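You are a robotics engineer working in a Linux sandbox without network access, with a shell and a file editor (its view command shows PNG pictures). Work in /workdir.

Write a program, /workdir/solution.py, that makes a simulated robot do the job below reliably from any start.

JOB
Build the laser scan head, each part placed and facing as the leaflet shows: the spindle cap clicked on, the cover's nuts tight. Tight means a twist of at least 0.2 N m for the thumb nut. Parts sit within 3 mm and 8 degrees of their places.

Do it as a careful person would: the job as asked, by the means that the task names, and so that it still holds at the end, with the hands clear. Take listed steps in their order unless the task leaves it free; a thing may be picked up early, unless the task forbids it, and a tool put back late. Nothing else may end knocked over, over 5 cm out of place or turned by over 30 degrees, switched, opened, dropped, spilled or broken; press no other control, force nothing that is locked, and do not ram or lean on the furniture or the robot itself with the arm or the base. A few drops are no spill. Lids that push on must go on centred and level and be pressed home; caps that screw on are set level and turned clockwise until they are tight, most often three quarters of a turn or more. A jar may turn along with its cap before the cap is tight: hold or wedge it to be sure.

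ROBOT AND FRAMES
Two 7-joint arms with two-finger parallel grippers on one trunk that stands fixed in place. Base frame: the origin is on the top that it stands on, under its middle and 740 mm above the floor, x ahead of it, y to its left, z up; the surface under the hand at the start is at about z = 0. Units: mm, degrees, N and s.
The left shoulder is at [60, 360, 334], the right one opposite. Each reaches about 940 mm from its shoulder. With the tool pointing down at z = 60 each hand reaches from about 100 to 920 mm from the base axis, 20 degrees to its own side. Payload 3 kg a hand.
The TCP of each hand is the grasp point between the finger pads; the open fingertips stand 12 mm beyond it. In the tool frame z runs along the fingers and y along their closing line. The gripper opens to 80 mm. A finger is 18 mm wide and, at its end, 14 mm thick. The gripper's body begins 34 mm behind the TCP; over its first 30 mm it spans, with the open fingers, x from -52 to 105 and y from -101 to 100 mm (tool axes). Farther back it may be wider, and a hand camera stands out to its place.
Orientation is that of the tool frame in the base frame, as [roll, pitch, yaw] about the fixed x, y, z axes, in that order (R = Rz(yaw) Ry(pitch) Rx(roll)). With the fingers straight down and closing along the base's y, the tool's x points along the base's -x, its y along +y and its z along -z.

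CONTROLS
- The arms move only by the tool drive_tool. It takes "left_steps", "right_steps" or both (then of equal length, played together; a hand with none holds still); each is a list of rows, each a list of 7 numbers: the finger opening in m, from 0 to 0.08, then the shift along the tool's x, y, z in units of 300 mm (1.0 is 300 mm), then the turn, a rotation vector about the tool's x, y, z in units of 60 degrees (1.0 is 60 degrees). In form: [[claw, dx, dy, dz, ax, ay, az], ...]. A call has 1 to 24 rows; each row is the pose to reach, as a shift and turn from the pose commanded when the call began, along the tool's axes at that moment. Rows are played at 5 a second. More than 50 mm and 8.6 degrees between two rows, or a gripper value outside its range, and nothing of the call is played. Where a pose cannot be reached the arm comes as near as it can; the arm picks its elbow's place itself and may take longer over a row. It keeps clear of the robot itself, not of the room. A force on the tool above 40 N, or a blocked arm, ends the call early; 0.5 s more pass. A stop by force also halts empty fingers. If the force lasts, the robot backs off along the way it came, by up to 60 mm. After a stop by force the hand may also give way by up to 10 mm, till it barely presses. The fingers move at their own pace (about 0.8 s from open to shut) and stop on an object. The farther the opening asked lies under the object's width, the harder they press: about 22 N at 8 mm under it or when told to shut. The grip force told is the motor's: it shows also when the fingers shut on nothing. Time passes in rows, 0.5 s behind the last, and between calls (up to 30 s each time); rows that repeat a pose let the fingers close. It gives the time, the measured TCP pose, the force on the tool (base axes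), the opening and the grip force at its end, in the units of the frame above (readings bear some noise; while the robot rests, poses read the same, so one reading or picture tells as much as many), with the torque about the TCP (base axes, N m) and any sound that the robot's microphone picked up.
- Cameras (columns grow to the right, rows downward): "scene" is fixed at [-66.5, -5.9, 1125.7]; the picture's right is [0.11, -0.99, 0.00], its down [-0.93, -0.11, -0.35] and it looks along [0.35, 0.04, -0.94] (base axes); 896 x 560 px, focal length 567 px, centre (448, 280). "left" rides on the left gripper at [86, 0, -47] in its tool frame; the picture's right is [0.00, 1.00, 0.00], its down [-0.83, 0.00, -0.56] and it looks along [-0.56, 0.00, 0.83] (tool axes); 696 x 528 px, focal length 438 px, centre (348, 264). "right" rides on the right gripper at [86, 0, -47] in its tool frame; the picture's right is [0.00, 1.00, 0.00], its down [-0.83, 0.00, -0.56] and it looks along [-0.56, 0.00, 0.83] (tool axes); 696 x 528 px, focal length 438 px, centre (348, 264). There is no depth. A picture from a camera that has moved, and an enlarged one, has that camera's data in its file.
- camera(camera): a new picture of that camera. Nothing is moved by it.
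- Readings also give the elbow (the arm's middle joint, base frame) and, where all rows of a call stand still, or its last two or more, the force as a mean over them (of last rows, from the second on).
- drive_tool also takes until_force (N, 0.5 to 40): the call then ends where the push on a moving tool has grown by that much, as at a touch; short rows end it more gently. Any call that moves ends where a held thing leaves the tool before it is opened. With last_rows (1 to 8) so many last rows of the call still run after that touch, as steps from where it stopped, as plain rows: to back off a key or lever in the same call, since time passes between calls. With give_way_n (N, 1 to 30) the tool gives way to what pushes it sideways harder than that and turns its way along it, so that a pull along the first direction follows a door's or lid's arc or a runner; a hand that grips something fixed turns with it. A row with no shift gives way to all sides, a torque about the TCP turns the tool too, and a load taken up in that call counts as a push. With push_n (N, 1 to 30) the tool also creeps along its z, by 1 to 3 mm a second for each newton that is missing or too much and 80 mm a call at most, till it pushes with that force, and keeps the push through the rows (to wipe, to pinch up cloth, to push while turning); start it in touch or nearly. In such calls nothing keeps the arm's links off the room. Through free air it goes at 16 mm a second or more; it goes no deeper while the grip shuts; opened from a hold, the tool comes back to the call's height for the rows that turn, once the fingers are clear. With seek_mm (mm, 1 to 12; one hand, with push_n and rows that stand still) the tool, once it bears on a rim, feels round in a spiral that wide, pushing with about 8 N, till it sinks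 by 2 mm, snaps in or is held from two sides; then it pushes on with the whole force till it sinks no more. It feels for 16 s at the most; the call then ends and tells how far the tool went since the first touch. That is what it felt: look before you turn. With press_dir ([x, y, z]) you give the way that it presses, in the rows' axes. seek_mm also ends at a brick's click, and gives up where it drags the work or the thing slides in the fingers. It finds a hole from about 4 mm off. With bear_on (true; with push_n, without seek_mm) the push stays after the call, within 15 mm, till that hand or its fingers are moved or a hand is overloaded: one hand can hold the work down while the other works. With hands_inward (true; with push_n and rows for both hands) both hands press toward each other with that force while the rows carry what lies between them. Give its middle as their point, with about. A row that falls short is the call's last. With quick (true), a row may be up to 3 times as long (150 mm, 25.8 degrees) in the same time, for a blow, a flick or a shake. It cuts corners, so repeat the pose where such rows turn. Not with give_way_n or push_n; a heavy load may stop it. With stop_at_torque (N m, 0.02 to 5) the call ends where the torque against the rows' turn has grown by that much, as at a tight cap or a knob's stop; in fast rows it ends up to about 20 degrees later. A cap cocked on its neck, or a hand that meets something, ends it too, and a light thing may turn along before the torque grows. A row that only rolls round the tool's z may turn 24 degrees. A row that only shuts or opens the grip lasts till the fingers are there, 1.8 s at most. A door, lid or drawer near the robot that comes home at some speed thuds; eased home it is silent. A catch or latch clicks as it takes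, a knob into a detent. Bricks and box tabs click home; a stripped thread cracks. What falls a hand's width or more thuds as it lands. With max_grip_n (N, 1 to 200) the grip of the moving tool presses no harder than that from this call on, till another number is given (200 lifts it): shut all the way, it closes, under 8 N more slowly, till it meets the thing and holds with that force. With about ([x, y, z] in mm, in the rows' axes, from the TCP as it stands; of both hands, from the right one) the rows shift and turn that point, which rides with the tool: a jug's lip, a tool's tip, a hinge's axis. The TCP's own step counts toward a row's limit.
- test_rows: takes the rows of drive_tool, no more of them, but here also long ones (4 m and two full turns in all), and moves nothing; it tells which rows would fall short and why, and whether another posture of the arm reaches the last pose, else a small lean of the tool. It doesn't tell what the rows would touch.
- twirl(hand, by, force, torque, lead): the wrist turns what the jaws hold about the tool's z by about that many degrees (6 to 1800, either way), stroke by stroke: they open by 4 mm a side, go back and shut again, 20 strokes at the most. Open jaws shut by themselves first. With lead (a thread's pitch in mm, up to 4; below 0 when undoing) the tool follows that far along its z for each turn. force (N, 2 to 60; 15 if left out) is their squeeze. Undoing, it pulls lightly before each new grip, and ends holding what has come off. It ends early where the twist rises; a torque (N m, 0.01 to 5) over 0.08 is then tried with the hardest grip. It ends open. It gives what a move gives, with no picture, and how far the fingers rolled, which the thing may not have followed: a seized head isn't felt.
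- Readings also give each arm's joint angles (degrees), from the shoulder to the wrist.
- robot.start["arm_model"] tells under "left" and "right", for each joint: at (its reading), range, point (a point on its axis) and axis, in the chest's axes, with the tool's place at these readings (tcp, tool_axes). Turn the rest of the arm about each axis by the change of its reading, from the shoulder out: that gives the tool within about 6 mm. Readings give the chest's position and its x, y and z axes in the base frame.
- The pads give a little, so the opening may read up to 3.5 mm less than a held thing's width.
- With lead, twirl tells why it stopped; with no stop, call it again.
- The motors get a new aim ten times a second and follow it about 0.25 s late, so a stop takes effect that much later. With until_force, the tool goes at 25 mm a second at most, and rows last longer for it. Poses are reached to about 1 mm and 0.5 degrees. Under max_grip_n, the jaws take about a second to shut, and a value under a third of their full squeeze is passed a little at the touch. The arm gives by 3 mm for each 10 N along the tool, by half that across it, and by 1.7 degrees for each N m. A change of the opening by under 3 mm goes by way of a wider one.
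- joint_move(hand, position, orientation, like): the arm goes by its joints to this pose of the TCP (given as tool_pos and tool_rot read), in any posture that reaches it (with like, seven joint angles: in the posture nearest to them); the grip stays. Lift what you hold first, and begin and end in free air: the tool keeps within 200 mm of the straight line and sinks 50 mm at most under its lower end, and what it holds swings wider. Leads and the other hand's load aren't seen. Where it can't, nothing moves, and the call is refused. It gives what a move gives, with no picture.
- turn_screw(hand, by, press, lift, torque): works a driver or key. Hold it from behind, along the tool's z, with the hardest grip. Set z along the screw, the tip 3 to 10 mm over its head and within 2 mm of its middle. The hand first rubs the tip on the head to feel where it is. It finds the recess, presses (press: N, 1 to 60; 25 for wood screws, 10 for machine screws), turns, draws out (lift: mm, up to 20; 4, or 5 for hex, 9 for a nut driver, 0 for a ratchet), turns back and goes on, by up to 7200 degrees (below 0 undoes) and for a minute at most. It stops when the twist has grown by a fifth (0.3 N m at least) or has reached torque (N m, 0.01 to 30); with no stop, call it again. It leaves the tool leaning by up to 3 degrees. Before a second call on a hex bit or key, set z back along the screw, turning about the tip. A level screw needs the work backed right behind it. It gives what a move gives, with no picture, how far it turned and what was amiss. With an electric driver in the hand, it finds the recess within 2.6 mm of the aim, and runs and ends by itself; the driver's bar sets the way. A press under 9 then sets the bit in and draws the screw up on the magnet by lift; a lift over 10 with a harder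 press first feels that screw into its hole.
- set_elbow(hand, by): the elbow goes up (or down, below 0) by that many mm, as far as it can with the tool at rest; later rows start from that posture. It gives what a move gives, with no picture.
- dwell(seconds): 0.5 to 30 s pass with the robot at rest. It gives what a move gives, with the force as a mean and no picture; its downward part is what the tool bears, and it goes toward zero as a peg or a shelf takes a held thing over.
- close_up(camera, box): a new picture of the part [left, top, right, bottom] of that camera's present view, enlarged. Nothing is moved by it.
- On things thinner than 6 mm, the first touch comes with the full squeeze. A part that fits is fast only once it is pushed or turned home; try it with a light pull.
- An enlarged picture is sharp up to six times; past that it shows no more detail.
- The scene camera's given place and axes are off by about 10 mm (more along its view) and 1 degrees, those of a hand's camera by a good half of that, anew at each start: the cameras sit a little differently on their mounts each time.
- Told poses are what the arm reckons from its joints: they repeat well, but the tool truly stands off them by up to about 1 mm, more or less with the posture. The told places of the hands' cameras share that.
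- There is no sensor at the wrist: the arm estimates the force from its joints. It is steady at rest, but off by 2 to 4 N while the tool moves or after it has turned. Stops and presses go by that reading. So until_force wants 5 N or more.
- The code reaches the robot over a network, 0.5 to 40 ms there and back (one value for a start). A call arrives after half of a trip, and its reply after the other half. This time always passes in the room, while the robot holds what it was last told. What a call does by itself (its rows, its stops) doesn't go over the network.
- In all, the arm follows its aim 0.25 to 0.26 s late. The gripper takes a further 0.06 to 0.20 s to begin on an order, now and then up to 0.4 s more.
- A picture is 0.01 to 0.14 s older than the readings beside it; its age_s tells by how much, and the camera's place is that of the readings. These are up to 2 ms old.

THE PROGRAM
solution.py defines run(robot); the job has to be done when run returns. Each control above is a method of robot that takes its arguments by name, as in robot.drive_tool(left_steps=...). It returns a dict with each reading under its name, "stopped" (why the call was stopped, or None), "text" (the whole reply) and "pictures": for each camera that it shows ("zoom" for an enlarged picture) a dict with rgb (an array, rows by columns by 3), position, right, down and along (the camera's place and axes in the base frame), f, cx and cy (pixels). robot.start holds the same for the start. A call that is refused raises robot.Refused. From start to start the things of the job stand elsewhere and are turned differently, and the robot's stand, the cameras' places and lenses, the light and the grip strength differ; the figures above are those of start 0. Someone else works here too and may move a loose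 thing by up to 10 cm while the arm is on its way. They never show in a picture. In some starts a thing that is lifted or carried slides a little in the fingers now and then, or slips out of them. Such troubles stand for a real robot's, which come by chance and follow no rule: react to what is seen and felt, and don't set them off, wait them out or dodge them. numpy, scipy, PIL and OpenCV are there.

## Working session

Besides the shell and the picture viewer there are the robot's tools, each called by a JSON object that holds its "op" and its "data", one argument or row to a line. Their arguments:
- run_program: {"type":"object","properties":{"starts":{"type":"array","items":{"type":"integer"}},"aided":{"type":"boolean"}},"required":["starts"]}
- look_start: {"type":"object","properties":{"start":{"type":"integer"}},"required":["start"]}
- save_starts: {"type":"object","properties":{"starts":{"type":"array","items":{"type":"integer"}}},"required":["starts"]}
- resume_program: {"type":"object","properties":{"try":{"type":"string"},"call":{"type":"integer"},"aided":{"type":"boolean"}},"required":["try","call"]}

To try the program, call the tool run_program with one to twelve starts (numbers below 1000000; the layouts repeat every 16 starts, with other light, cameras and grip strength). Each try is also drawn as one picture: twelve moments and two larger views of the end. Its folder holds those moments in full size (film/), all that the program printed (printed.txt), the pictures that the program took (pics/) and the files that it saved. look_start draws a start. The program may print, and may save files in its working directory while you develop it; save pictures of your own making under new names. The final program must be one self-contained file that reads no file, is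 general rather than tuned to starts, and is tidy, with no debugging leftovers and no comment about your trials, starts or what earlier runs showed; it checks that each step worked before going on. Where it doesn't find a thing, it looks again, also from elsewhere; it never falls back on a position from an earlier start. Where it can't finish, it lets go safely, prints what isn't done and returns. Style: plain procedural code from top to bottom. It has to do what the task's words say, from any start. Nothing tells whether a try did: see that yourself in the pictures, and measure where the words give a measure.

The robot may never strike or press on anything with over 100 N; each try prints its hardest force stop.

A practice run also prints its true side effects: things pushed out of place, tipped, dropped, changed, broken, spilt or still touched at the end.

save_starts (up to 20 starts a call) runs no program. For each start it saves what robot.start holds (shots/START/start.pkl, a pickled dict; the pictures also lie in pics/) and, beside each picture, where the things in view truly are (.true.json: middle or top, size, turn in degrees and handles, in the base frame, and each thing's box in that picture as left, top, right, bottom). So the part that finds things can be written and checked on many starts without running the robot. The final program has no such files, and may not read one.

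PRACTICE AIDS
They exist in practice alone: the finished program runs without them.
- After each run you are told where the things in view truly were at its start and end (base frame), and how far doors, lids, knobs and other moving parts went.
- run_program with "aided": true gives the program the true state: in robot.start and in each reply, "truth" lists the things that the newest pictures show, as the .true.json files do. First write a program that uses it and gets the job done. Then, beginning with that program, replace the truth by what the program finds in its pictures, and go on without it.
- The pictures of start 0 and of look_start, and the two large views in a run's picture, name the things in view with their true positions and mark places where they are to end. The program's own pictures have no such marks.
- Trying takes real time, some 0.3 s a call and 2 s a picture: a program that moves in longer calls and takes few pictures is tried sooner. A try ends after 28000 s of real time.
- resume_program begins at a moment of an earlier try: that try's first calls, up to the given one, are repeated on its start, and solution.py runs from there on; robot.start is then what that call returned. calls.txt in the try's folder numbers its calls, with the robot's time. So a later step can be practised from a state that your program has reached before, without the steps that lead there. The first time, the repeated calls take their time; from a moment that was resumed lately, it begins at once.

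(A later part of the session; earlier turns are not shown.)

```bash
cd /workdir && cat src/20_edges.py src/30_arm.py src/40_motion.py src/45_views.py
```

```text
# ---------------------------------------------------------------- fitting models to the edges in pictures

def project(view, points):
    """Pixels of points that are given in the camera's frame."""
    return points[..., :2] / np.maximum(points[..., 2:], 1.0) * view["f"] + view["centre"]


def sample(image, pixels):
    flat = pixels.reshape(len(pixels), -1, 2).astype(np.float32)
    values = cv2.remap(image, flat, None, cv2.INTER_LINEAR, borderMode=cv2.BORDER_REPLICATE)
    return values.reshape(*pixels.shape[:-1], *image.shape[2:])


def edge_points(view, model, placed, screens=()):
    """The edge points of a model at this pose that show in the view, with their pixels and normals there.

    screens are (model, pose) of things that may hide it.
    """
    placed = inverse(view["camera"]) @ placed
    shown = shown_edges(model, inverse(placed)[:3, 3])
    points = apply(placed, model["points"][shown])
    pixels = project(view, points)
    height, width = view["image"].shape[:2]
    keep = (points[:, 2] > 20) & (pixels > 3).all(1) & (pixels < (width - 4, height - 4)).all(1)
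    keep[keep] = view["clear"][pixels[keep, 1].astype(int), pixels[keep, 0].astype(int)] > 0
    for screen, where in screens:
        if keep.any():
            back = inverse(where) @ view["camera"]
            keep[keep] = ~hidden(screen, apply(back, points[keep]), back[:3, 3])
    along = project(view, points + 0.1 * model["tangents"][shown] @ placed[:3, :3].T) - pixels
    keep &= np.linalg.norm(along, axis=1) > 0.02 * view["f"] / points[:, 2]
    along = unit(along[keep])
    return shown[keep], pixels[keep], np.c_[-along[:, 1], along[:, 0]]


def edges_across(view, pixels, normals, reach):
    """Up to three edges that cross each normal: their offsets from the pixel and their strengths (0 to 1)."""
    offsets = np.arange(-int(reach) - 3, int(reach) + 3.1, 0.5)
    along = np.c_[normals[:, 1], -normals[:, 0]]
    line = pixels[:, None] + offsets[:, None] * normals[:, None]
    profile = sum(sample(view["image"], line + side * along[:, None]) for side in (-1.5, 0, 1.5)) / 3
    step = np.linalg.norm(profile[:, 4:] - profile[:, :-4], axis=2)
    level = np.linalg.norm(profile[:, 2:-2], axis=2)
    before, here, after = step[:, :-2], step[:, 1:-1], step[:, 2:]
    contrast = np.where((here > before) & (here >= after), here / (view["noise"] + 0.04 * level[:, 1:-1]), 0)
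    best = np.argsort(-contrast, 1)[:, :3]
    before, here, after, contrast = (np.take_along_axis(a, best, 1) for a in (before, here, after, contrast))
    fine = 0.25 * (after - before) / np.maximum(2 * here - before - after, 1e-3)
    return offsets[3:-3][best] + np.clip(fine, -0.25, 0.25), contrast ** 2 / (contrast ** 2 + 4) * (contrast > 0.8)


def fit(model, views, start, spread, reaches, screens=(), pivot=None):
    """Moves a model from the pose start till it lies on the edges in the views.

    spread tells how far it may be expected to shift along and turn about the axes of the pose pivot (by default,
    its own), reaches how far to search (mm) in each round. Returns the pose, and the share of its edges that were found.
    """
    pivot = start if pivot is None else pivot
    spread, numbers = np.array(spread, float), np.zeros(6)

    def place(values):
        return pivot @ nudge(values) @ inverse(pivot) @ start

    for reach in reaches:
        found = []
        for view in views:
            shown, pixels, normals = edge_points(view, model, place(numbers), screens)
            if len(shown) > 3:
                points = [apply(inverse(view["camera"]) @ place(numbers + little), model["points"][shown]) for little in np.eye(6) / 100]
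                width = np.clip(reach * view["f"] / np.median(points[0][:, 2]), 1.5, 40)
                slopes = ((project(view, np.array(points)) - pixels) * normals).sum(2).T * 100
                found.append((slopes, *edges_across(view, pixels, normals, width), np.full(len(shown), width)))
        if not found:
            return start, 0.0
        slopes, offsets, strengths, widths = (np.concatenate(column) for column in zip(*found))
        change = np.zeros(6)
        for share in (0.6, 0.45, 0.35, 0.3, 0.3):
            misses = offsets - (slopes @ change)[:, None]
            blur = np.maximum(share * widths, 0.6)
            belief = strengths * np.exp(-0.5 * (misses / blur[:, None]) ** 2)
            weights = belief / (belief.sum(1, keepdims=True) + 0.15) / blur[:, None] ** 2 / 4
            firmness = slopes.T @ (slopes * weights.sum(1)[:, None]) + np.diag(spread ** -2.0)
            change += np.linalg.solve(firmness, slopes.T @ (weights * misses).sum(1) - (numbers + change) / spread ** 2)
        numbers = numbers + change
    near = np.abs(offsets - (slopes @ change)[:, None]) < np.maximum(1.0, 0.5 * widths[:, None])
    return place(numbers), float(np.minimum(1, 2 * (strengths * near).max(1)).sum() / (len(near) + 5))
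# ---------------------------------------------------------------- the arms' kinematics

# Balls that cover each link of an arm that stands straight up: link, x, y, z from the shoulder, radius.
ARM_BALLS = np.array([
    (0, 0, 0, -153, 60), (0, 0, -30, -75, 60), (0, 0, -70, 0, 62),
    (1, 0, 70, 0, 62), (1, 0, 30, 77, 60), (1, 0, 0, 147, 60),
    (2, 0, 0, 227, 60), (2, 40, 25, 277, 60), (2, 82, 55, 316, 58),
    (3, 82, -55, 316, 58), (3, 40, -25, 357, 60), (3, 0, 0, 412, 60),
    (4, 0, 0, 467, 60), (4, 0, 40, 527, 50), (4, 0, 80, 587, 36), (4, 0, 88, 647, 38), (4, 0, 80, 700, 50),
    (5, 0, 0, 700, 52), (5, -88, 0, 677, 50), (5, -88, 0, 732, 50),
    (6, -88, 0, 777, 48), (6, -33, 0, 787, 32), (6, -25, 0, 825, 18), (6, 7, 0, 848, 24),
    (6, -88, -74, 812, 32), (6, -88, 74, 812, 32), (6, -88, 0, 820, 36),
    (6, -88, -76, 848, 30), (6, -88, -38, 845, 32), (6, -88, 38, 845, 32), (6, -88, 76, 848, 30),
    (6, -88, -30, 895, 22), (6, -88, 30, 895, 22)], float)
BALL_LINK = ARM_BALLS[:, 0].astype(int)
BALL_RADIUS = ARM_BALLS[:, 4]
OF_GRIPPER = ARM_BALLS[:, 3] > 800


def read_arm(start, hand):
    model = start["arm_model"][hand]
    chest = pose(start["chest position"], np.array(start["chest axes"]).T)
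    tool = pose(model["tcp"], Rotation.from_matrix(np.array(model["tool_axes"]).T).as_matrix())
    arm = {"at": np.array(model["at"]), "range": np.array(model["range"]), "tool": chest @ tool,
           "points": apply(chest, model["point"]), "axes": unit(np.array(model["axis"]) @ chest[:3, :3].T)}
    upright = link_motions(arm, np.zeros(7))[0]
    arm["tool"] = upright[6] @ arm["tool"]
    arm["points"] = np.array([apply(m, p) for m, p in zip(upright, arm["points"])])
    arm["axes"] = np.array([m[:3, :3] @ a for m, a in zip(upright, arm["axes"])])
    arm["at"] = np.zeros(7)
    arm["shoulder"] = arm["points"][1]
    return arm


def link_motions(arm, joints):
    """For rows of joint angles: how each of the seven links has moved from where the model has it."""
    angles = np.radians(np.atleast_2d(joints) - arm["at"])
    motion = np.tile(np.eye(4), (len(angles), 1, 1))
    motions = []
    for point, axis, angle in zip(arm["points"], arm["axes"], angles.T):
        cross = np.cross(np.eye(3), axis)
        step = np.tile(np.eye(4), (len(angles), 1, 1))
        step[:, :3, :3] += np.sin(angle)[:, None, None] * cross + (1 - np.cos(angle))[:, None, None] * (cross @ cross)
        step[:, :3, 3] = point - step[:, :3, :3] @ point
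        motion = motion @ step
        motions.append(motion)
    return np.stack(motions, 1)


def tool_poses(arm, joints):
    return link_motions(arm, joints)[:, 6] @ arm["tool"]


def ball_centres(arm, joints):
    motions = link_motions(arm, joints)[:, BALL_LINK]
    return np.einsum("nbij,bj->nbi", motions[..., :3, :3], ARM_BALLS[:, 1:4] + arm["shoulder"]) + motions[..., :3, 3]


def solve_joints(arm, targets, seeds, rounds=30):
    """Joint angles near the seeds that put the tool at the targets, and which of them got there."""
    joints = np.array(np.atleast_2d(seeds), float)
    low, high = arm["range"][:, 0] + 3, arm["range"][:, 1] - 3
    ease = np.array([1.0, 1.0, 0.5, 1.0, 0.5, 1.0, 1.0])
    targets = np.broadcast_to(targets, (len(joints), 4, 4))
    for _ in range(rounds):
        motions = link_motions(arm, joints)
        tool = motions[:, 6] @ arm["tool"]
        twist = Rotation.from_matrix(targets[:, :3, :3] @ tool[:, :3, :3].transpose(0, 2, 1)).as_rotvec()
        error = np.hstack([targets[:, :3, 3] - tool[:, :3, 3], 300 * twist])
        miss = np.linalg.norm(error, axis=1)
        if miss.max() < 0.3:
            break
        axes = np.einsum("njab,jb->nja", motions[..., :3, :3], arm["axes"])
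        points = np.einsum("njab,jb->nja", motions[..., :3, :3], arm["points"]) + motions[..., :3, 3]
        jacobian = np.concatenate([np.cross(axes, tool[:, None, :3, 3] - points), 300 * axes], 2)
        pull = np.einsum("nja,na->nj", jacobian, error)
        free = ease * ~(((joints <= low) & (pull < 0)) | ((joints >= high) & (pull > 0)))
        jacobian = jacobian * free[..., None]
        normal = jacobian.transpose(0, 2, 1) @ jacobian + 60 * np.eye(6)
        step = np.degrees(free * (jacobian @ np.linalg.solve(normal, error[..., None]))[..., 0])
        step /= np.maximum(1, np.abs(step).max(1, keepdims=True) / 25)
        joints = np.clip(joints + step, low, high)
    return joints, miss < 1.0


def postures(arm, target):
    """Joint angles that put the tool at the target, from plain ones to ones with a twisted wrist."""
    away = target[:3, 3] - 200 * target[:3, 2] - arm["shoulder"]
    bearing = np.degrees(np.arctan2(away[1], away[0]))
    reach = np.clip(np.hypot(away[0], away[1]), 250, 800)
    bend = [np.interp(reach, (250, 500, 800), column) for column in ((-10, 15, 70), (160, 130, 40), (25, 35, 65))]
    sense = arm["axes"][0, 2]
    seeds = []
    for wrist in (0, 45, -45, 90, -90, 135, -135):
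        for elbow in (0, 45, -45):
            roll = (yaw_of(target) - 180 - bearing) * -sense - wrist
            for lap in (-360, 0, 360):
                last = (roll + 225) % 360 - 225 + lap
                if arm["range"][6, 0] - 50 < last < arm["range"][6, 1] + 50:
                    seeds.append((bearing * sense - elbow, bend[0], elbow, bend[1], wrist, bend[2], last))
    joints, reached = solve_joints(arm, target, seeds)
    return joints[reached]


def strain(arm, joints):
    """How awkward postures are: twisted, or near a joint's end."""
    joints = np.atleast_2d(joints)
    room = np.minimum(joints - arm["range"][:, 0], arm["range"][:, 1] - joints)
    return (np.abs(joints[:, 2]) / 60) ** 2 + (np.abs(joints[:, 4]) / 70) ** 2 + (np.maximum(0, 1 - room / 14) ** 2).sum(1) * 4

# ---------------------------------------------------------------- moving the arms

FINGER = prism([(0, 12), (14.5, 12), (26.5, -22), (26.5, -35), (0, -35)], (-9.5, 9.5), 0)
HAND_SOLIDS = [prism([(a * x, b * y) for x, y in ((32, 35), (20, 103)) for a in (-1, 1) for b in (-1, 1)], (-100, -34)),
               box((-53, -28), (-18, 18), (-83, -44)), prism([(25, -100), (86, -83), (106, -69), (93, -48), (25, -85)], (-22, 22), 1)]
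FINGER_MODEL, HAND_MODEL = build([(FINGER, GREY)], 8), build([(corners, GREY) for corners in HAND_SOLIDS], 8)
LEAFLET_ZONE = np.array([(480 + 20 * k, y, min(40 * k, 270)) for k in range(15) for y in range(-400, 400, 20)], float)
PARKED = np.array([0, -42, 0, 122, 0, 100, 0], float)


def other(hand):
    return HANDS[1 - HANDS.index(hand)]


def call(cell, control, **arguments):
    """Calls a control of the robot and keeps its readings."""
    reply = getattr(cell["robot"], control)(**arguments)
    if "left_tool_pos" in reply:
        cell["readings"] = reply
    return reply


def tool_pose(cell, hand):
    readings = cell["readings"]
    return pose(readings[hand + "_tool_pos"], Rotation.from_euler("xyz", readings[hand + "_tool_rot"], degrees=True).as_matrix())


def joints_now(cell, hand):
    return np.array(cell["readings"][hand + "_joint angles"], float)


def grip_width(cell, hand):
    return cell["readings"][hand + "_grip_width"]


def finger_solids(opening):
    return [(FINGER + (0, opening / 2, 0)) * (1, side, 1) for side in (-1, 1)]


def stand_solids(cell):
    """The feet of the arms, and the camera pole with its foot and bracket."""
    foot = np.vstack([prism(ring(76), (0, 15)), prism(ring(62), (140,)), box((-155, 12), (-99, 99), (0, 15))])
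    pole = np.vstack([prism(ring(18, 12) + (15 - 0.2 * z, 0), (z,)) for z in (105, 900)])
    return [foot + (*arm["shoulder"][:2], 0) for arm in cell["arms"].values()] + [
        prism(ring(52), (0, 52)), box((-35, 35), (-32, 32), (52, 88)), box((-110, 70), (-28, 28), (88, 105)), pole]


def surroundings(cell, without=()):
    """A search tree of points on the robot's stand and on the things on the bench."""
    unknown = [] if "leaflet" in cell["things"] else [LEAFLET_ZONE]
    return cKDTree(np.vstack([cell["stand"]] + unknown + [apply(placed, BODIES[kind_of(name)]) for name, placed in cell["things"].items()
                                                          if name not in without]), balanced_tree=False, compact_nodes=False)


def wall_distance(cell, points):
    """How far points lie from the walls and the bench."""
    return np.min([points @ wall[:3] + wall[3] for wall in cell["walls"]] + [points[..., 2]], 0)


def free_space(cell, scene, points, bound):
    return np.minimum(wall_distance(cell, points), scene.query(points, distance_upper_bound=bound)[0])


def hand_clearance(cell, scene, tool, opening):
    """The least distance of the gripper from its surroundings; the fingers may come near the bench."""
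    points = apply(inverse(tool), scene.data[scene.query_ball_point(apply(tool, (0, 0, -50)), 135)])
    folded = np.c_[points[:, 0], np.abs(points[:, 1]) - opening / 2, points[:, 2]]
    return min(distances(HAND_MODEL, points).min(initial=30), distances(FINGER_MODEL, folded).min(initial=30),
               wall_distance(cell, apply(tool, HAND_MODEL["corners"])).min())


def body_distance(cell, hand, joints, centres, radii):
    """For rows of joint angles: the least distance of a row of balls from the arm's own shoulder and from the other arm."""
    inner = BALL_LINK <= 1
    own = np.linalg.norm(centres[:, :, None] - ball_centres(cell["arms"][hand], joints)[:, None, inner], axis=3) - BALL_RADIUS[inner]
    twin = ball_centres(cell["arms"][other(hand)], joints_now(cell, other(hand)))[0]
    twin = np.linalg.norm(centres[:, :, None] - twin, axis=3) - BALL_RADIUS - 10 * ~inner
    return (np.minimum(own.min(2) + 1000 * (radii < 0), twin.min(2)) - np.abs(radii)).min(1)


def arm_clearance(cell, hand, scene, joints):
    """For rows of joint angles: the arm's least distance from the robot, and that of its links from the surroundings."""
    centres = ball_centres(cell["arms"][hand], joints)
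    links = (BALL_LINK >= 2) & ~OF_GRIPPER
    least = (free_space(cell, scene, centres[:, links], 110) - BALL_RADIUS[links]).min(1)
    radii = np.where(BALL_LINK >= 4, BALL_RADIUS, -BALL_RADIUS)
    return np.minimum(least, body_distance(cell, hand, joints, centres[:, BALL_LINK >= 2], radii[BALL_LINK >= 2]))


def thinned(points, count):
    return points[::len(points) // count + 1]


def way_clearance(cell, hand, scene, joints):
    """The same for an arm on its way, with its gripper and what that holds."""
    tools = tool_poses(cell["arms"][hand], joints)

    def carried(points):
        return np.einsum("nij,pj->npi", tools[:, :3, :3], points) + tools[:, None, :3, 3]

    gripper = np.vstack([HAND_MODEL["corners"], thinned(HAND_MODEL["points"], 90), *finger_solids(cell["opening"][hand])])
    least = np.minimum(arm_clearance(cell, hand, scene, joints), free_space(cell, scene, carried(gripper), 40).min(1) - 3)
    if cell["held"][hand]:
        name, hold = cell["held"][hand]
        load = carried(apply(hold, thinned(BODIES[kind_of(name)], 150 if name == "clear cover" else 30)))
        least = np.minimum(least, free_space(cell, scene, load, 40).min(1))
        least = np.minimum(least, body_distance(cell, hand, joints, load, np.zeros(load.shape[1])))
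    return least


def way_is_free(cell, hand, scene, start, end):
    """Whether the joints can run evenly from start to end; near its ends the way may be as tight as they are."""
    count = int(np.abs(end - start)[:6].max() / 2 + abs(end - start)[6] / 5) + 3
    clearance = way_clearance(cell, hand, scene, np.linspace(start, end, count))
    steps = np.arange(count)
    wanted = np.minimum(18, np.minimum(clearance[0] + np.maximum(steps - 6, 0), clearance[-1] + np.maximum(steps[::-1] - 6, 0)) - 3)
    return bool((clearance >= wanted).all())


def ways(cell, hand, goal):
    """Free ways to the goal posture as lists of postures, the most direct first."""
    arm, start = cell["arms"][hand], joints_now(cell, hand)
    scene, verdicts = surroundings(cell), {}

    def free(a, b):
        key = (a.tobytes(), b.tobytes())
        if key not in verdicts:
            verdicts[key] = way_is_free(cell, hand, scene, a, b)
        return verdicts[key]

    def aside(joints):
        tool = tool_poses(arm, joints)[0]
        outward = unit([*(tool[:2, 3] - arm["shoulder"][:2]), 0])
        moves = [(0, 0, 50), (0, 0, 130), 70 * outward + (0, 0, 30), 150 * outward + (0, 0, 80), (0, 0, 130) - 90 * outward]
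        found, reached = solve_joints(arm, np.array([shift(*move) @ tool for move in moves]), np.tile(joints, (len(moves), 1)))
        return list(found[reached])

    middle = (start + goal) / 2
    hubs = [np.array([first, second, 0, fourth, 0, 180 + second - fourth, roll])
            for first in (middle[0], 25) for second, fourth in ((-12, 138), (-30, 130)) for roll in (middle[6], start[6], goal[6])]
    leaving, arriving = [[]] + [[j] for j in aside(start)], [[]] + [[j] for j in aside(goal)]
    options = [[start, *a, *hub, *b, goal] for a in leaving for b in arriving for hub in [[]] + [[h] for h in hubs]]
    options.sort(key=lambda way: (np.abs(np.diff(way, axis=0)) * (1, 1, 1, 1, 0.6, 0.6, 0.3)).max(1).sum() + 25 * len(way))
    return (way for way in options if all(free(a, b) for a, b in zip(way, way[1:])))


def short_legs(arm, start, end):
    """Splits an even run of the joints into legs on each of which the tool keeps near a straight line."""
    path = tool_poses(arm, np.linspace(start, end, 13))[:, :3, 3]
    bow = np.linalg.norm(path - np.linspace(path[0], path[-1], 13), axis=1).max()
    if bow < 90 and path[:, 2].min() > min(path[0, 2], path[-1, 2]) - 25:
        return [end]
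    return short_legs(arm, start, (start + end) / 2) + short_legs(arm, (start + end) / 2, end)


def travel(cell, hand, goal, target=None):
    """Takes the arm to a posture by its joints. Tells whether it got there without a stop."""
    arm = cell["arms"][hand]
    refused = 0
    while refused < 6:
        way = next((way for k, way in enumerate(ways(cell, hand, goal)) if k >= refused), None)
        if way is None:
            return False
        legs = [leg for a, b in zip(way, way[1:]) for leg in short_legs(arm, a, b)]
        try:
            for leg in legs:
                aim = target if target is not None and leg is legs[-1] else tool_poses(arm, leg)[0]
                angles = Rotation.from_matrix(aim[:3, :3]).as_euler("xyz", degrees=True)
                if call(cell, "joint_move", hand=hand, position=aim[:3, 3].tolist(), orientation=angles.tolist(),
                        like=leg.tolist())["stopped"]:
                    return False
            return True
        except cell["robot"].Refused:
            refused += 1
    return False


def choose_posture(cell, hand, scene, targets, margin):
    """The best posture at the first target from which the tool can go on through the others: (cost, joints)."""
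    arm = cell["arms"][hand]
    first = joints = postures(arm, targets[0])
    if not len(first):
        return np.inf, None
    costs, clearance = strain(arm, joints), arm_clearance(cell, hand, scene, joints)
    for target in targets[1:]:
        moved, reached = solve_joints(arm, target, joints)
        costs = np.maximum(costs, strain(arm, moved)) + np.where(reached, (np.abs(moved - joints)[:, :6].max(1) / 40) ** 2, np.inf)
        clearance, joints = np.minimum(clearance, arm_clearance(cell, hand, scene, moved)), moved
    costs = costs + np.where(clearance > margin, (np.maximum(0, 35 - clearance) / 15) ** 2, np.inf)
    costs = costs + np.abs(first - joints_now(cell, hand)).max(1) / 600
    return costs.min(), first[costs.argmin()]


def free_posture(cell, hand, target):
    """The best posture with the tool at a pose in free air: (cost, joints)."""
    scene = surroundings(cell)
    return choose_posture(cell, hand, scene, [target], 15) if hand_clearance(cell, scene, target, 80) > 20 else (np.inf, None)


def reach(cell, hand, target):
    cost, posture = free_posture(cell, hand, target)
    return np.isfinite(cost) and travel(cell, hand, posture, target)


def park(cell, hand):
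    if np.abs(joints_now(cell, hand) - PARKED)[:4].max() > 12:
        travel(cell, hand, np.r_[PARKED[:6], np.clip(joints_now(cell, hand)[6], -120, 60)])


def rows_to(cell, hand, target, stride):
    move = inverse(tool_pose(cell, hand)) @ target
    count = int(max(np.linalg.norm(move[:3, 3]) / stride, np.linalg.norm(turn_vector(move)) / 7)) + 1
    count = min(count, 24)
    return [[cell["opening"][hand] / 1000, *(move[:3, 3] * k / count / 300).tolist(), *(turn_vector(move) * k / count / 60).tolist()]
            for k in range(1, count + 1)]


def glide(cell, hand, target, stride=25, **options):
    """Moves the tool along a straight line, by stride mm a row."""
    return call(cell, "drive_tool", **{hand + "_steps": rows_to(cell, hand, target, stride)}, **options)


def set_fingers(cell, hand, opening, **options):
    cell["opening"][hand] = float(np.clip(opening, 0, 80))
    return call(cell, "drive_tool", **{hand + "_steps": [[cell["opening"][hand] / 1000, 0, 0, 0, 0, 0, 0]]}, **options)

# ---------------------------------------------------------------- pictures

LENS = np.array([85.7, 0, -47.7])
SIGHT = np.array([-0.5616, 0, 0.8274])
BALL_POINTS = 1.08 * unit([(a, b, c) for a in (-1, 0, 1) for b in (-1, 0, 1) for c in (-1, 0, 1) if a or b or c])


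def camera_offset(start, hand):
    """How far the told place of a hand's camera lies off that of its tool, beyond the mount's own measure."""
    tool = pose(start[hand + "_tool_pos"], Rotation.from_euler("xyz", start[hand + "_tool_rot"], degrees=True).as_matrix())
    return np.array(start["pictures"][hand]["position"]) - apply(tool, LENS)


def blind(view, solids, margin=0.0):
    """Marks the parts of a view where these convex solids show as of no use."""
    for corners in solids:
        corners = apply(inverse(view["camera"]), corners[:, None] + margin * BALL_POINTS).reshape(-1, 3)
        if corners[:, 2].min() > 5:
            cv2.fillConvexPoly(view["clear"], cv2.convexHull(np.clip(project(view, corners), -2e4, 2e4).astype(np.int32)), 0)


def place_camera(cell, view):
    """Works out where the view's camera stood, and where in its picture the robot is in the way."""
    view["camera"] = view["told"] @ cell["mounts"][view["hand"]]
    view["clear"] = np.ones(view["image"].shape[:2], np.uint8)
    balls = []
    for hand, arm in cell["arms"].items():
        links = BALL_LINK < (5 if hand == view["hand"] else 7)
        balls.append(np.c_[ball_centres(arm, view["joints"][hand])[0], BALL_RADIUS][links])
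    blind(view, [ball[:3] + ball[3] * BALL_POINTS for ball in np.vstack(balls)] + stand_solids(cell), 3)
    blind(view, [apply(view["tool"], corners) for corners in finger_solids(view["width"])])


def make_view(cell, hand, picture):
    axes = Rotation.from_matrix(np.array([picture["right"], picture["down"], picture["along"]]).T).as_matrix()
    told = pose(np.array(picture["position"]) - cell["offsets"][hand], axes)
    image = cv2.GaussianBlur(picture["rgb"].astype(np.float32), (0, 0), 0.6)
    grain = np.median(np.linalg.norm(image[::3, 2::3][:, :200] - image[::3, :-2:3][:, :200], axis=2))
    view = {"hand": hand, "told": told, "image": image, "f": picture["f"], "noise": 1.0 + 0.6 * grain,
            "centre": np.array([picture["cx"], picture["cy"]]) - 0.5, "tool": tool_pose(cell, hand),
            "width": grip_width(cell, hand), "joints": {side: joints_now(cell, side) for side in HANDS}}
    place_camera(cell, view)
    return view


def take_view(cell, hand):
    return make_view(cell, hand, call(cell, "camera", camera=hand)["pictures"][hand])


def join_pictures(first, second, axis):
    """Joins two pictures edge to edge; the brighter one is dimmed to the other's exposure."""
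    a, b = first.take([-2, -1], axis).mean(axis), second.take([0, 1], axis).mean(axis)
    usable = (np.minimum(a, b) > 8) & (np.maximum(a, b) < 250)
    gain = np.array([np.median(a[ok, k] / b[ok, k]) if ok.sum() > 30 else np.nan for k, ok in enumerate(usable.T)])
    gain = np.where(np.isnan(gain), np.nanmedian(np.r_[gain, 1.0]), gain).astype(np.float32)
    return np.concatenate([first / gain, second] if gain.mean() > 1 else [first, second * gain], axis)


def take_sharp_view(cell, hand):
    """A view of twice the sharpness, put together from four enlarged quarters."""
    height, width = cell["picture size"][hand]
    quarters = [[call(cell, "close_up", camera=hand, box=[x, y, x + width // 2, y + height // 2])["pictures"]["zoom"]
                 for x in (0, width // 2)] for y in (0, height // 2)]
    halves = [join_pictures(*(quarter["rgb"].astype(np.float32) for quarter in row), 1) for row in quarters]
    return make_view(cell, hand, dict(quarters[0][0], rgb=join_pictures(*halves, 0)))


def looking_at(point, yaw, distance, lean=0.0):
    """The tool pose whose camera has the point in the middle of its picture."""
    tool = downward((0, 0, 0), yaw, lean)
    return shift(*(np.asarray(point) - apply(tool, LENS + distance * SIGHT))) @ tool
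```

```bash
cd /workdir && cat src/50_search.py src/60_survey.py src/65_plans.py
```

```text
# ---------------------------------------------------------------- searching the bench

# How a face of each colour counts where the picture is dark, red, light or plain; first for faces that look up.
COLOUR_VOTES = np.array([[(1, -1, -1, -0.8), (-0.8, 1.5, -1, -0.8), (-1, -1, 1, -0.4), (-0.4, -0.6, 0.2, 0), (0, -0.6, 0, 0), (-0.6, -1, 0.5, 0)],
                         [(1, -1, -1, -0.8), (-0.5, 1.5, -1, -0.8), (-0.6, -1, 0.4, 0), (-0.3, -0.6, 0.2, 0), (0.3, -0.6, 0, 0), (-0.5, -1, 0.3, 0)]],
                        np.float32)[:, [0, 2, 1, 3, 4, 5, 0]]


def soft_step(values):
    return 0.5 + 0.5 * np.tanh(values)


def bench_maps(view, centre, size, step):
    """What a view shows of a level square of size x size cells of step mm.

    The layers are: the two parts of the edges' doubled direction, dark, red, light, plain, and in sight.
    """
    ticks = (np.arange(2 * size) - size + 0.5) * step / 2 - step / 2
    back = inverse(view["camera"])
    grid = apply(back, centre) + ticks[None, :, None] * back[:3, 0] + ticks[:, None, None] * back[:3, 1]
    pixels = project(view, grid).astype(np.float32)
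    seen = cv2.resize(cv2.remap(view["clear"], pixels, None, cv2.INTER_NEAREST).astype(np.float32), (size, size), interpolation=cv2.INTER_AREA)
    seen = cv2.erode((seen > 0.99).astype(np.float32), np.ones((3, 3)))
    if seen.sum() < 0.02 * seen.size:
        return np.zeros((7, size, size), np.float32)
    patch = cv2.resize(sample(view["image"], pixels), (size, size), interpolation=cv2.INTER_AREA)
    smooth = cv2.GaussianBlur(np.log(patch + 30), (0, 0), 0.7)
    across, along = (cv2.Sobel(smooth, cv2.CV_32F, *order) / 8 for order in ((1, 0), (0, 1)))
    twice = np.array([(across ** 2 - along ** 2).sum(2), (2 * across * along).sum(2)])
    twice /= np.hypot(*twice) + 0.06 ** 2
    r, g, b = np.log((patch + 8) / (np.median(patch[seen > 0], 0) + 8)).transpose(2, 0, 1)
    red = soft_step((r + b - 0.9 * g - 0.35) / 0.15) * soft_step((r - g - 0.1) / 0.1)
    dark, light = soft_step((-g - 0.8) / 0.2) * (1 - red), soft_step((g - 0.3) / 0.12)
    return np.array([*twice, dark, red, light, np.maximum(1 - dark - red - light, 0), np.ones_like(seen)], np.float32) * seen


def stencil(view, model, placed, centre, size, step):
    """How the layers of bench_maps count for a model at this pose."""
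    eye = view["camera"][:3, 3]

    def flat(points):
        return (eye + (points - eye) * ((centre[2] - eye[2]) / (points[:, 2:] - eye[2])))[:, :2]

    own_eye = apply(inverse(placed), eye)
    shown = shown_edges(model, own_eye)
    points = apply(placed, model["points"][shown])
    edge = flat(points)
    along = flat(points + model["tangents"][shown] * model["lengths"][shown, None] @ placed[:3, :3].T) - edge
    length, angle = np.hypot(*along.T), 2 * np.arctan2(along[:, 0], -along[:, 1])
    edge_votes = np.zeros((len(edge), 7))
    edge_votes[:, [0, 1, 6]] = np.c_[np.cos(angle), np.sin(angle), np.full(len(edge), -0.3)] * length[:, None] * 5 * step
    facing = (unit(own_eye - model["skin"]) * model["skin normals"]).sum(1)
    shown = np.flatnonzero(facing > 0.1)
    shown = shown[~hidden(model, model["skin"][shown], own_eye)]
    sideways = (model["skin normals"][shown] @ placed[2, :3] < 0.8).astype(int)
    skin_votes = np.zeros((len(shown), 7))
    skin_votes[:, 2:6] = COLOUR_VOTES[sideways, model["skin colours"][shown]] * facing[shown, None] * model["patch"]
    points = np.vstack([points, apply(placed, model["skin"][shown])])
    low = points[:, 2] < centre[2] + 45
    cells = np.rint((flat(points[low]) - centre[:2]) / step).astype(int) % size
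    layers = np.zeros((size, size, 7), np.float32)
    np.add.at(layers, (cells[:, 1], cells[:, 0]), np.vstack([edge_votes, skin_votes])[low])
    return layers.transpose(2, 0, 1)


def search(views, options, centre, span, step):
    """Lays models on the bench within span mm of centre and tells how well they match the views.

    options are (model, poses about the origin). For each the best (score, pose) is returned.
    """
    centre = np.array(centre, float)
    size = fft.next_fast_len(int(2 * (span + 1.2 * max(model["radius"] for model, _ in options) + 10) / step), True)
    maps = [(view, bench_maps(view, centre, size, step)) for view in views]
    ticks = (np.arange(size) - size // 2) * step
    inside = np.hypot(ticks[:, None], ticks) <= span
    maps = [(view, layers) for view, layers in maps if layers[6][inside].any()]
    sight = sum((cv2.dilate(layers[6], np.ones((int(24 / step),) * 2)) for _, layers in maps), np.zeros((size, size)))
    inside &= sum(layers[6] for _, layers in maps) > 0
    sight = np.maximum(sight, 1)
    spectra = [(view, fft.rfft2(layers)) for view, layers in maps]
    results = []
    for model, poses in options:
        best = (-np.inf, None)
        for rest in poses if spectra else ():
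            placed = shift(*centre[:2]) @ rest
            total = sum((spectrum * fft.rfft2(stencil(view, model, placed, centre, size, step)).conj()).sum(0) for view, spectrum in spectra)
            scores = np.where(inside, fft.irfft2(total, (size, size)) / sight, -np.inf)
            row, column = np.unravel_index(scores.argmax(), scores.shape)
            if scores[row, column] > best[0]:
                best = (scores[row, column], shift(ticks[column], ticks[row]) @ placed)
        results.append(best)
    return results


def spots_of_interest(cell, views):
    """Places on the bench where the views agree that there is something."""
    centre, size, step = np.array([330.0, 40, 15]), 660, 2.0
    maps = np.array([bench_maps(view, centre, size, step) for view in views])
    spread = ndimage.gaussian_filter(np.array([np.hypot(maps[:, 0], maps[:, 1]), maps[:, 0], maps[:, 1], maps[:, 6]]), 13 / step, axes=(2, 3))
    busy, sight = np.maximum(spread[0] - np.hypot(spread[1], spread[2]), 0), spread[3]
    busy = (np.sqrt(busy * sight).sum(0) / (sight.sum(0) + 0.1)) ** 2
    rows, columns = np.nonzero((busy == cv2.dilate(busy, np.ones((15, 15)))) & (busy > 0.05))
    spots = centre + step * np.c_[columns - size // 2, rows - size // 2, 0 * rows]
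    on_bench = (spots[:, 0] > 20) & (spots[:, 0] < 680) & np.all([spots @ wall[:3] + wall[3] > 15 for wall in cell["walls"]], 0)
    return spots[on_bench][np.argsort(-busy[rows, columns][on_bench])]


def close_in(views, model, placed, step):
    """Repeats a search round the pose that it found, with finer turns."""
    for span, turns in ((16 * step, (-1, 0, 1)), (5 * step, (-0.5, 0, 0.5))):
        angle = np.degrees(3 * step / model["radius"])
        rests = [turn(z=share * angle) @ shift(*-placed[:2, 3]) @ placed for share in turns]
        (score, found), = search(views, [(model, rests)], (*placed[:2, 3], 15), span, step)
        placed = placed if found is None else found
    return score, placed


def right_wall(views):
    """Where the wall on the right meets the bench: the longest straight edge along x out there."""
    centre, size, step = np.array([400.0, -620, 0]), 240, 2.5
    maps = sum(bench_maps(view, centre, size, step) for view in views)
    edge = -maps[0].sum(1) / (maps[6].sum(1) + 40)
    rows = centre[1] + step * (np.arange(size) - size // 2)
    best = np.argmax(np.where(rows < -470, ndimage.uniform_filter1d(edge, 3), -1))
    return rows[best], edge[best]

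# ---------------------------------------------------------------- finding the things

# For each hand: places on the bench to look at, and the direction of the tool's x for it.
SURVEY = {"right": [(430, -300, 165), (270, -260, 0)], "left": [(440, 0, 180), (420, 380, 180), (260, 380, 0), (240, 40, -20)]}
ON_BENCH = (4, 4, 0.05, 0.05, 0.05, 8)


def look_round(cell):
    """Views of the whole bench; each round is taken from other places than the last."""
    along, turned = [(0, 0), (50, 35), (-30, -35)][cell["rounds"] % 3]
    cell["rounds"] += 1
    views = []
    for hand, stops in SURVEY.items():
        park(cell, other(hand))
        if grip_width(cell, hand) < 75:
            set_fingers(cell, hand, 80)
        for x, y, yaw in stops:
            if any(reach(cell, hand, looking_at((x, y + along, 0), yaw + share * turned, 480, 15)) for share in (1, -1, 0)):
                views.append(take_sharp_view(cell, hand))
    return views


def level(placed, height=0.0):
    return shift(*placed[:2, 3], height) @ turn(z=yaw_of(placed))


def set_chassis(cell, placed):
    cell["things"]["chassis"] = placed
    for name in cell["built"]:
        cell["things"][name] = placed @ HOMES[name]


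def screens(cell, without):
    """The things that may hide another in a picture."""
    shown = [(MODELS[kind_of(name)], placed) for name, placed in cell["things"].items() if name not in (without, "leaflet")]
    return shown + [(MODELS[kind_of(held[0])], tool_pose(cell, hand) @ held[1]) for hand, held in cell["held"].items()
                    if held and held[0] != without]


def search_each(views, kind, rests, centre, span, step):
    """Searches for a big thing view by view. Returns the best score, the pose and the view."""
    score, placed, view = max(((*search([view], [(MODELS[kind], rests)], centre, span, step)[0], view) for view in views), key=lambda r: r[0])
    return (score, placed, view) if score < 0 else (score, close_in([view], MODELS[kind], placed, 0.6 * step)[1], view)


def find_chassis(cell, views):
    score, placed, _ = search_each(views, "chassis", standing("chassis", 6), (300, -45, 15), 330, 4)
    if score > 15000:
        set_chassis(cell, placed)
    return score > 15000


def find_room(cell, views):
    """Finds the leaflet, the wall behind it and the wall on the right."""
    for view in views:
        blind(view, [apply(cell["things"]["chassis"], corners) for corners in MODELS["chassis"]["solids"]], 3)
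    score, placed, _ = search_each(views, "leaflet", [turn(z=yaw) for yaw in range(-110, -69, 2)], (640, 0, 5), 260, 4)
    if score > 4000:
        placed = fit(MODELS["leaflet"], views, placed, (8, 8, 0.1, 0.1, 0.1, 1.5), (10, 7, 5, 3))[0]
        cell["things"]["leaflet"] = placed
        cell["walls"][1] = np.array([-1, 0, 0, placed[0, 3] + 95])
    side, strength = right_wall(views)
    if strength > 0.3:
        cell["walls"][0] = np.array([0, 1, 0, -side - 8])


def calibration_poses(cell, hand):
    """Five tool poses that look at the chassis from different sides."""
    poses = []
    for k, side in enumerate(range(0, 360, 72)):
        options = [looking_at(cell["things"]["chassis"][:3, 3], side + more, 300, 28 * (k % 2)) for more in (0, 20, -20)]
        (cost, posture), tool = min(((free_posture(cell, hand, tool), tool) for tool in options), key=lambda r: r[0][0])
        poses += [(posture[6], tool)] if np.isfinite(cost) else []
    return [tool for _, tool in sorted(poses, key=lambda r: r[0])]


def calibrate(cell, hand):
    """Works out how a hand's camera truly sits on its mount, from views of the chassis."""
    park(cell, other(hand))
    sightings = []
    for tool in calibration_poses(cell, hand):
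        if reach(cell, hand, tool):
            view = take_view(cell, hand)
            rests = [turn(z=yaw_of(cell["things"]["chassis"]) + more) for more in (-3, 0, 3)]
            score, placed, _ = search_each([view], "chassis", rests, (*cell["things"]["chassis"][:2, 3], 15), 40, 3)
            if score < 20000:
                return False
            eye = view["camera"][:3, 3] - placed[:3, 3]
            placed, quality = max((fit(MODELS["chassis"], [view], shift(*unit(eye) * nearer) @ placed, (5, 5, 6, 1.2, 1.2, 1.5),
                                       (5, 4, 3, 2, 1.5, 1, 0.7, 0.5)) for nearer in (-8, 0, 8)), key=lambda r: r[1])
            note("sighting", hand, round(score), round(quality, 2))  # DEV
            if quality > 0.45:
                sightings.append((view["told"], inverse(view["camera"]) @ placed))
    chassis = level(cell["things"]["chassis"])

    def misses(numbers):
        errors = [inverse(chassis @ nudge(numbers[6:])) @ told @ nudge(numbers[:6]) @ seen for told, seen in sightings]
        return np.concatenate([np.r_[error[:3, 3], 4 * turn_vector(error)] for error in errors]
                              + [numbers * (0.05, 0.05, 0.05, 0.5, 0.5, 0.5, 0, 0, 0.3, 10, 10, 0)])

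    if len(sightings) < 3:
        return False
    numbers = least_squares(misses, np.zeros(12)).x
    worst = np.abs(misses(numbers)[:-12]).max()
    note("mount", hand, numbers, "worst", round(worst, 2))  # DEV
    cell["mounts"][hand] = nudge(numbers[:6])
    set_chassis(cell, level(chassis @ nudge(numbers[6:])))
    return worst < 1.6


def identify(views, spot):
    """Which small part stands near this spot: (score, kind, pose)."""
    results = search(views, [(MODELS[kind], standing(kind, 15)) for kind in SMALL_PARTS], spot, 36, 1.5)
    (score, placed), kind = max(zip(results, SMALL_PARTS), key=lambda r: r[0][0])
    if score > 200:
        score, placed = close_in(views, MODELS[kind], placed, 1.5)
    return score, kind, placed


def find_parts(cell, views):
    """Finds the parts that are not yet built in, in views of the whole bench."""
    things = cell["things"]
    wanted = [name for name in HOMES if name not in cell["built"]]
    for name in wanted:
        things.pop(name, None)
    for view in views:
        place_camera(cell, view)
        for name, placed in things.items():
            blind(view, [apply(placed, corners) for corners in MODELS[kind_of(name)]["solids"]], 6 if name == "leaflet" else 3)
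    if "clear cover" in wanted:
        model = MODELS["clear cover"]
        (score, placed), = search(views, [(model, standing("clear cover", 3))], (320, -330, 12), 330, 2.5)
        if score > 1500:
            things["clear cover"] = level(fit(model, views, close_in(views, model, placed, 1.5)[1], ON_BENCH, (3, 2, 1.5, 1))[0])
            for view in views:
                blind(view, [apply(things["clear cover"], corners) for corners in model["solids"]], 3)
    found = []
    for spot in spots_of_interest(cell, views):
        if all(score < 600 or np.linalg.norm(spot - placed[:3, 3]) > MODELS[kind]["radius"] + 12 for score, kind, placed in found):
            found.append(identify(views, spot))
    for score, kind, placed in sorted(found, key=lambda r: -r[0]):
        names = [name for name in wanted if kind_of(name) == kind and name not in things]
        if score > 300 and names and all(np.linalg.norm(placed[:2, 3] - taken[:2, 3]) > 20 for taken in things.values()):
            things[names[0]] = level(fit(MODELS[kind], views, placed, ON_BENCH, (2, 1.5, 1))[0])
            note(names[0], round(score), against(cell, names[0]))  # DEV


def take_stock(cell):
    """Looks over the whole bench and finds everything anew."""
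    views = look_round(cell)
    if find_chassis(cell, views):
        find_parts(cell, views)


def get_bearings(cell):
    """Finds the chassis and the room, calibrates both cameras, and finds the parts."""
    calibrated = set()
    for _ in range(4):
        views = look_round(cell)
        if find_chassis(cell, views):
            find_room(cell, views)
            calibrated |= {hand for hand in HANDS if hand not in calibrated and calibrate(cell, hand)}
            if len(calibrated) == len(HANDS):
                for view in views:
                    place_camera(cell, view)
                find_room(cell, views)
                find_parts(cell, views)
                return True
    return False

# ---------------------------------------------------------------- planning grips

HOVER = 90
LEANS = (0, 15, -15, 30, -30, 42, -42, 50)
OPEN_BY, LOOSEN_BY = 11, 8


def grips(kind, placed):
    """Ways to grip a part as it stands or lies on the bench, the plainest first: (cost, tool pose, width)."""
    ways = []
    for like in like_poses(kind, placed):
        for cost, position, yaw, width in GRIPS[kind]:
            closing = (like @ turn(z=yaw + 90))[:3, 0]
            for lean in LEANS if abs(closing[2]) < 0.1 else ():
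                for flip in (-90, 90)[:1 + SYMMETRY[kind] % 2]:
                    tool = downward(apply(like, position), np.degrees(np.arctan2(closing[1], closing[0])) + flip, lean)
                    ways.append((cost + abs(lean) / 6, shift(z=max(0, 2.3 - apply(tool, FINGER)[:, 2].min())) @ tool, width))
    return sorted(ways, key=lambda way: way[0])


def above(tool, slanted, share=1.0):
    """Where the tool comes from and goes back to: straight up, or back along the fingers."""
    return tool @ shift(z=-HOVER * share) if slanted else shift(z=HOVER * share) @ tool


def room_for(cell, scene, tool, opening, load=None):
    """How much room the gripper has on its way down to a pose.

    With a load (points in the tool's frame) the way is along the fingers, and the load must pass on the way back.
    """
    least = np.inf
    for share in (0, 0.25, 0.5, 0.75, 1):
        if least > 0:
            least = min(least, hand_clearance(cell, scene, above(tool, load is not None, share), opening))
        if load is not None and share:
            least = min(least, scene.query(apply(above(tool, True, share), load), distance_upper_bound=30)[0].min())
    return least


def stance(cell, hand, scene, tool, opening, load=None):
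    """How hard it is for the hand to come down to a tool pose, and from which posture it does so best."""
    room = room_for(cell, scene, tool, opening, load)
    if room < 2 or any(side == hand and max(gap(tool, failed)) < 10 for side, failed in cell["refused"]):
        return np.inf, None
    cost, posture = choose_posture(cell, hand, scene, [above(tool, load is not None), tool], 4)
    return cost + (max(0, 9 - room) / 4) ** 2, posture


def choose_plan(cell, name, goals, limit=np.inf, upright=False):
    """The hand, the grip and the posture with which a part is best taken to one of the goal poses."""
    kind, placed, scene = kind_of(name), cell["things"][name], surroundings(cell, [name])
    alone = {**cell, "readings": {hand + "_joint angles": PARKED for hand in HANDS}}
    known, best = {}, {"cost": limit, "hand": None}

    def putting(hand, tool, opening):
        key = (hand, opening, (tool.round(1) + 0.0).tobytes())
        if key not in known:
            known[key] = stance(alone, hand, scene, tool, opening)[0]
        return known[key]

    for cost, tool, width in grips(kind, placed):
        grip = inverse(placed) @ tool
        for hand in HANDS if cost + 0.5 < best["cost"] and (tilt_of(grip) > 178 or not upright) else ():
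            taking, posture = stance(alone, hand, scene, tool, width + OPEN_BY, apply(inverse(grip), thinned(BODIES[kind], 150)))
            if cost + taking < best["cost"]:
                costs = [cost + taking + putting(hand, goal @ grip, width + LOOSEN_BY) for goal in goals]
                if min(costs) < best["cost"]:
                    best = {"cost": min(costs), "hand": hand, "name": name, "grip": grip, "width": width, "posture": posture,
                            "goal": goals[np.argmin(costs)]}
    return best if best["hand"] else None


def plan_seating(cell, name, limit=np.inf):
    kind = kind_of(name)
    return choose_plan(cell, name, like_poses(kind, cell["things"]["chassis"] @ HOMES[name]), limit, kind == "thumb nut")


def free_spots(cell, name, near):
    """Roomy places on the bench to stand a part on, the best first; near is where it comes from."""
    spots = box(np.arange(200, 541, 20), np.arange(-520, 521, 20), (25,))
    spots = spots[np.min([np.linalg.norm(spots[:, :2] - arm["shoulder"][:2], axis=1) for arm in cell["arms"].values()], 0) > 280]
    room = np.minimum(surroundings(cell, [name]).query(spots)[0], wall_distance(cell, spots + (0, 0, 500)) - 40) - MODELS[kind_of(name)]["radius"]
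    worth = np.minimum(room, 90) - np.linalg.norm(spots - near, axis=1) / 20 - np.linalg.norm(spots - cell["things"]["chassis"][:3, 3], axis=1) / 12
    chosen = []
    for spot in spots[np.argsort(-worth)][room[np.argsort(-worth)] > 25]:
        if len(chosen) < 4 and all(np.linalg.norm(spot - taken) > 100 for taken in chosen):
            chosen.append(spot)
    return [shift(*spot[:2]) for spot in chosen]


def plan_moving(cell, name, limit=np.inf):
    """A plan to stand a part on a free spot from which it is easy to seat."""
    best = None
    for spot in free_spots(cell, name, cell["things"][name][:3, 3]):
        plan = choose_plan(cell, name, [spot @ turn(z=yaw) for yaw in range(0, 360, 45)], limit)
        after = plan and plan_seating({**cell, "things": {**cell["things"], name: plan["goal"]}}, name, limit - plan["cost"])
        if after:
            best, limit = {**plan, "aside": True}, plan["cost"] + after["cost"] - 2
    return best


def next_move(cell, name):
    """What to do to get a part seated: to seat it, to stand it where that is easier, or to clear a neighbour away."""
    direct = plan_seating(cell, name)
    if direct and direct["cost"] < 9:
        return direct
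    plan = plan_moving(cell, name, direct["cost"] - 3 if direct else np.inf) or direct
    loose = {thing: gap(placed, cell["things"][name])[0] for thing, placed in cell["things"].items()
             if thing in HOMES and thing != name and thing not in cell["built"]}
    for neighbour in sorted(loose, key=loose.get):
        if plan is None and loose[neighbour] < 160:
            plan = plan_moving(cell, neighbour)
    return plan
```

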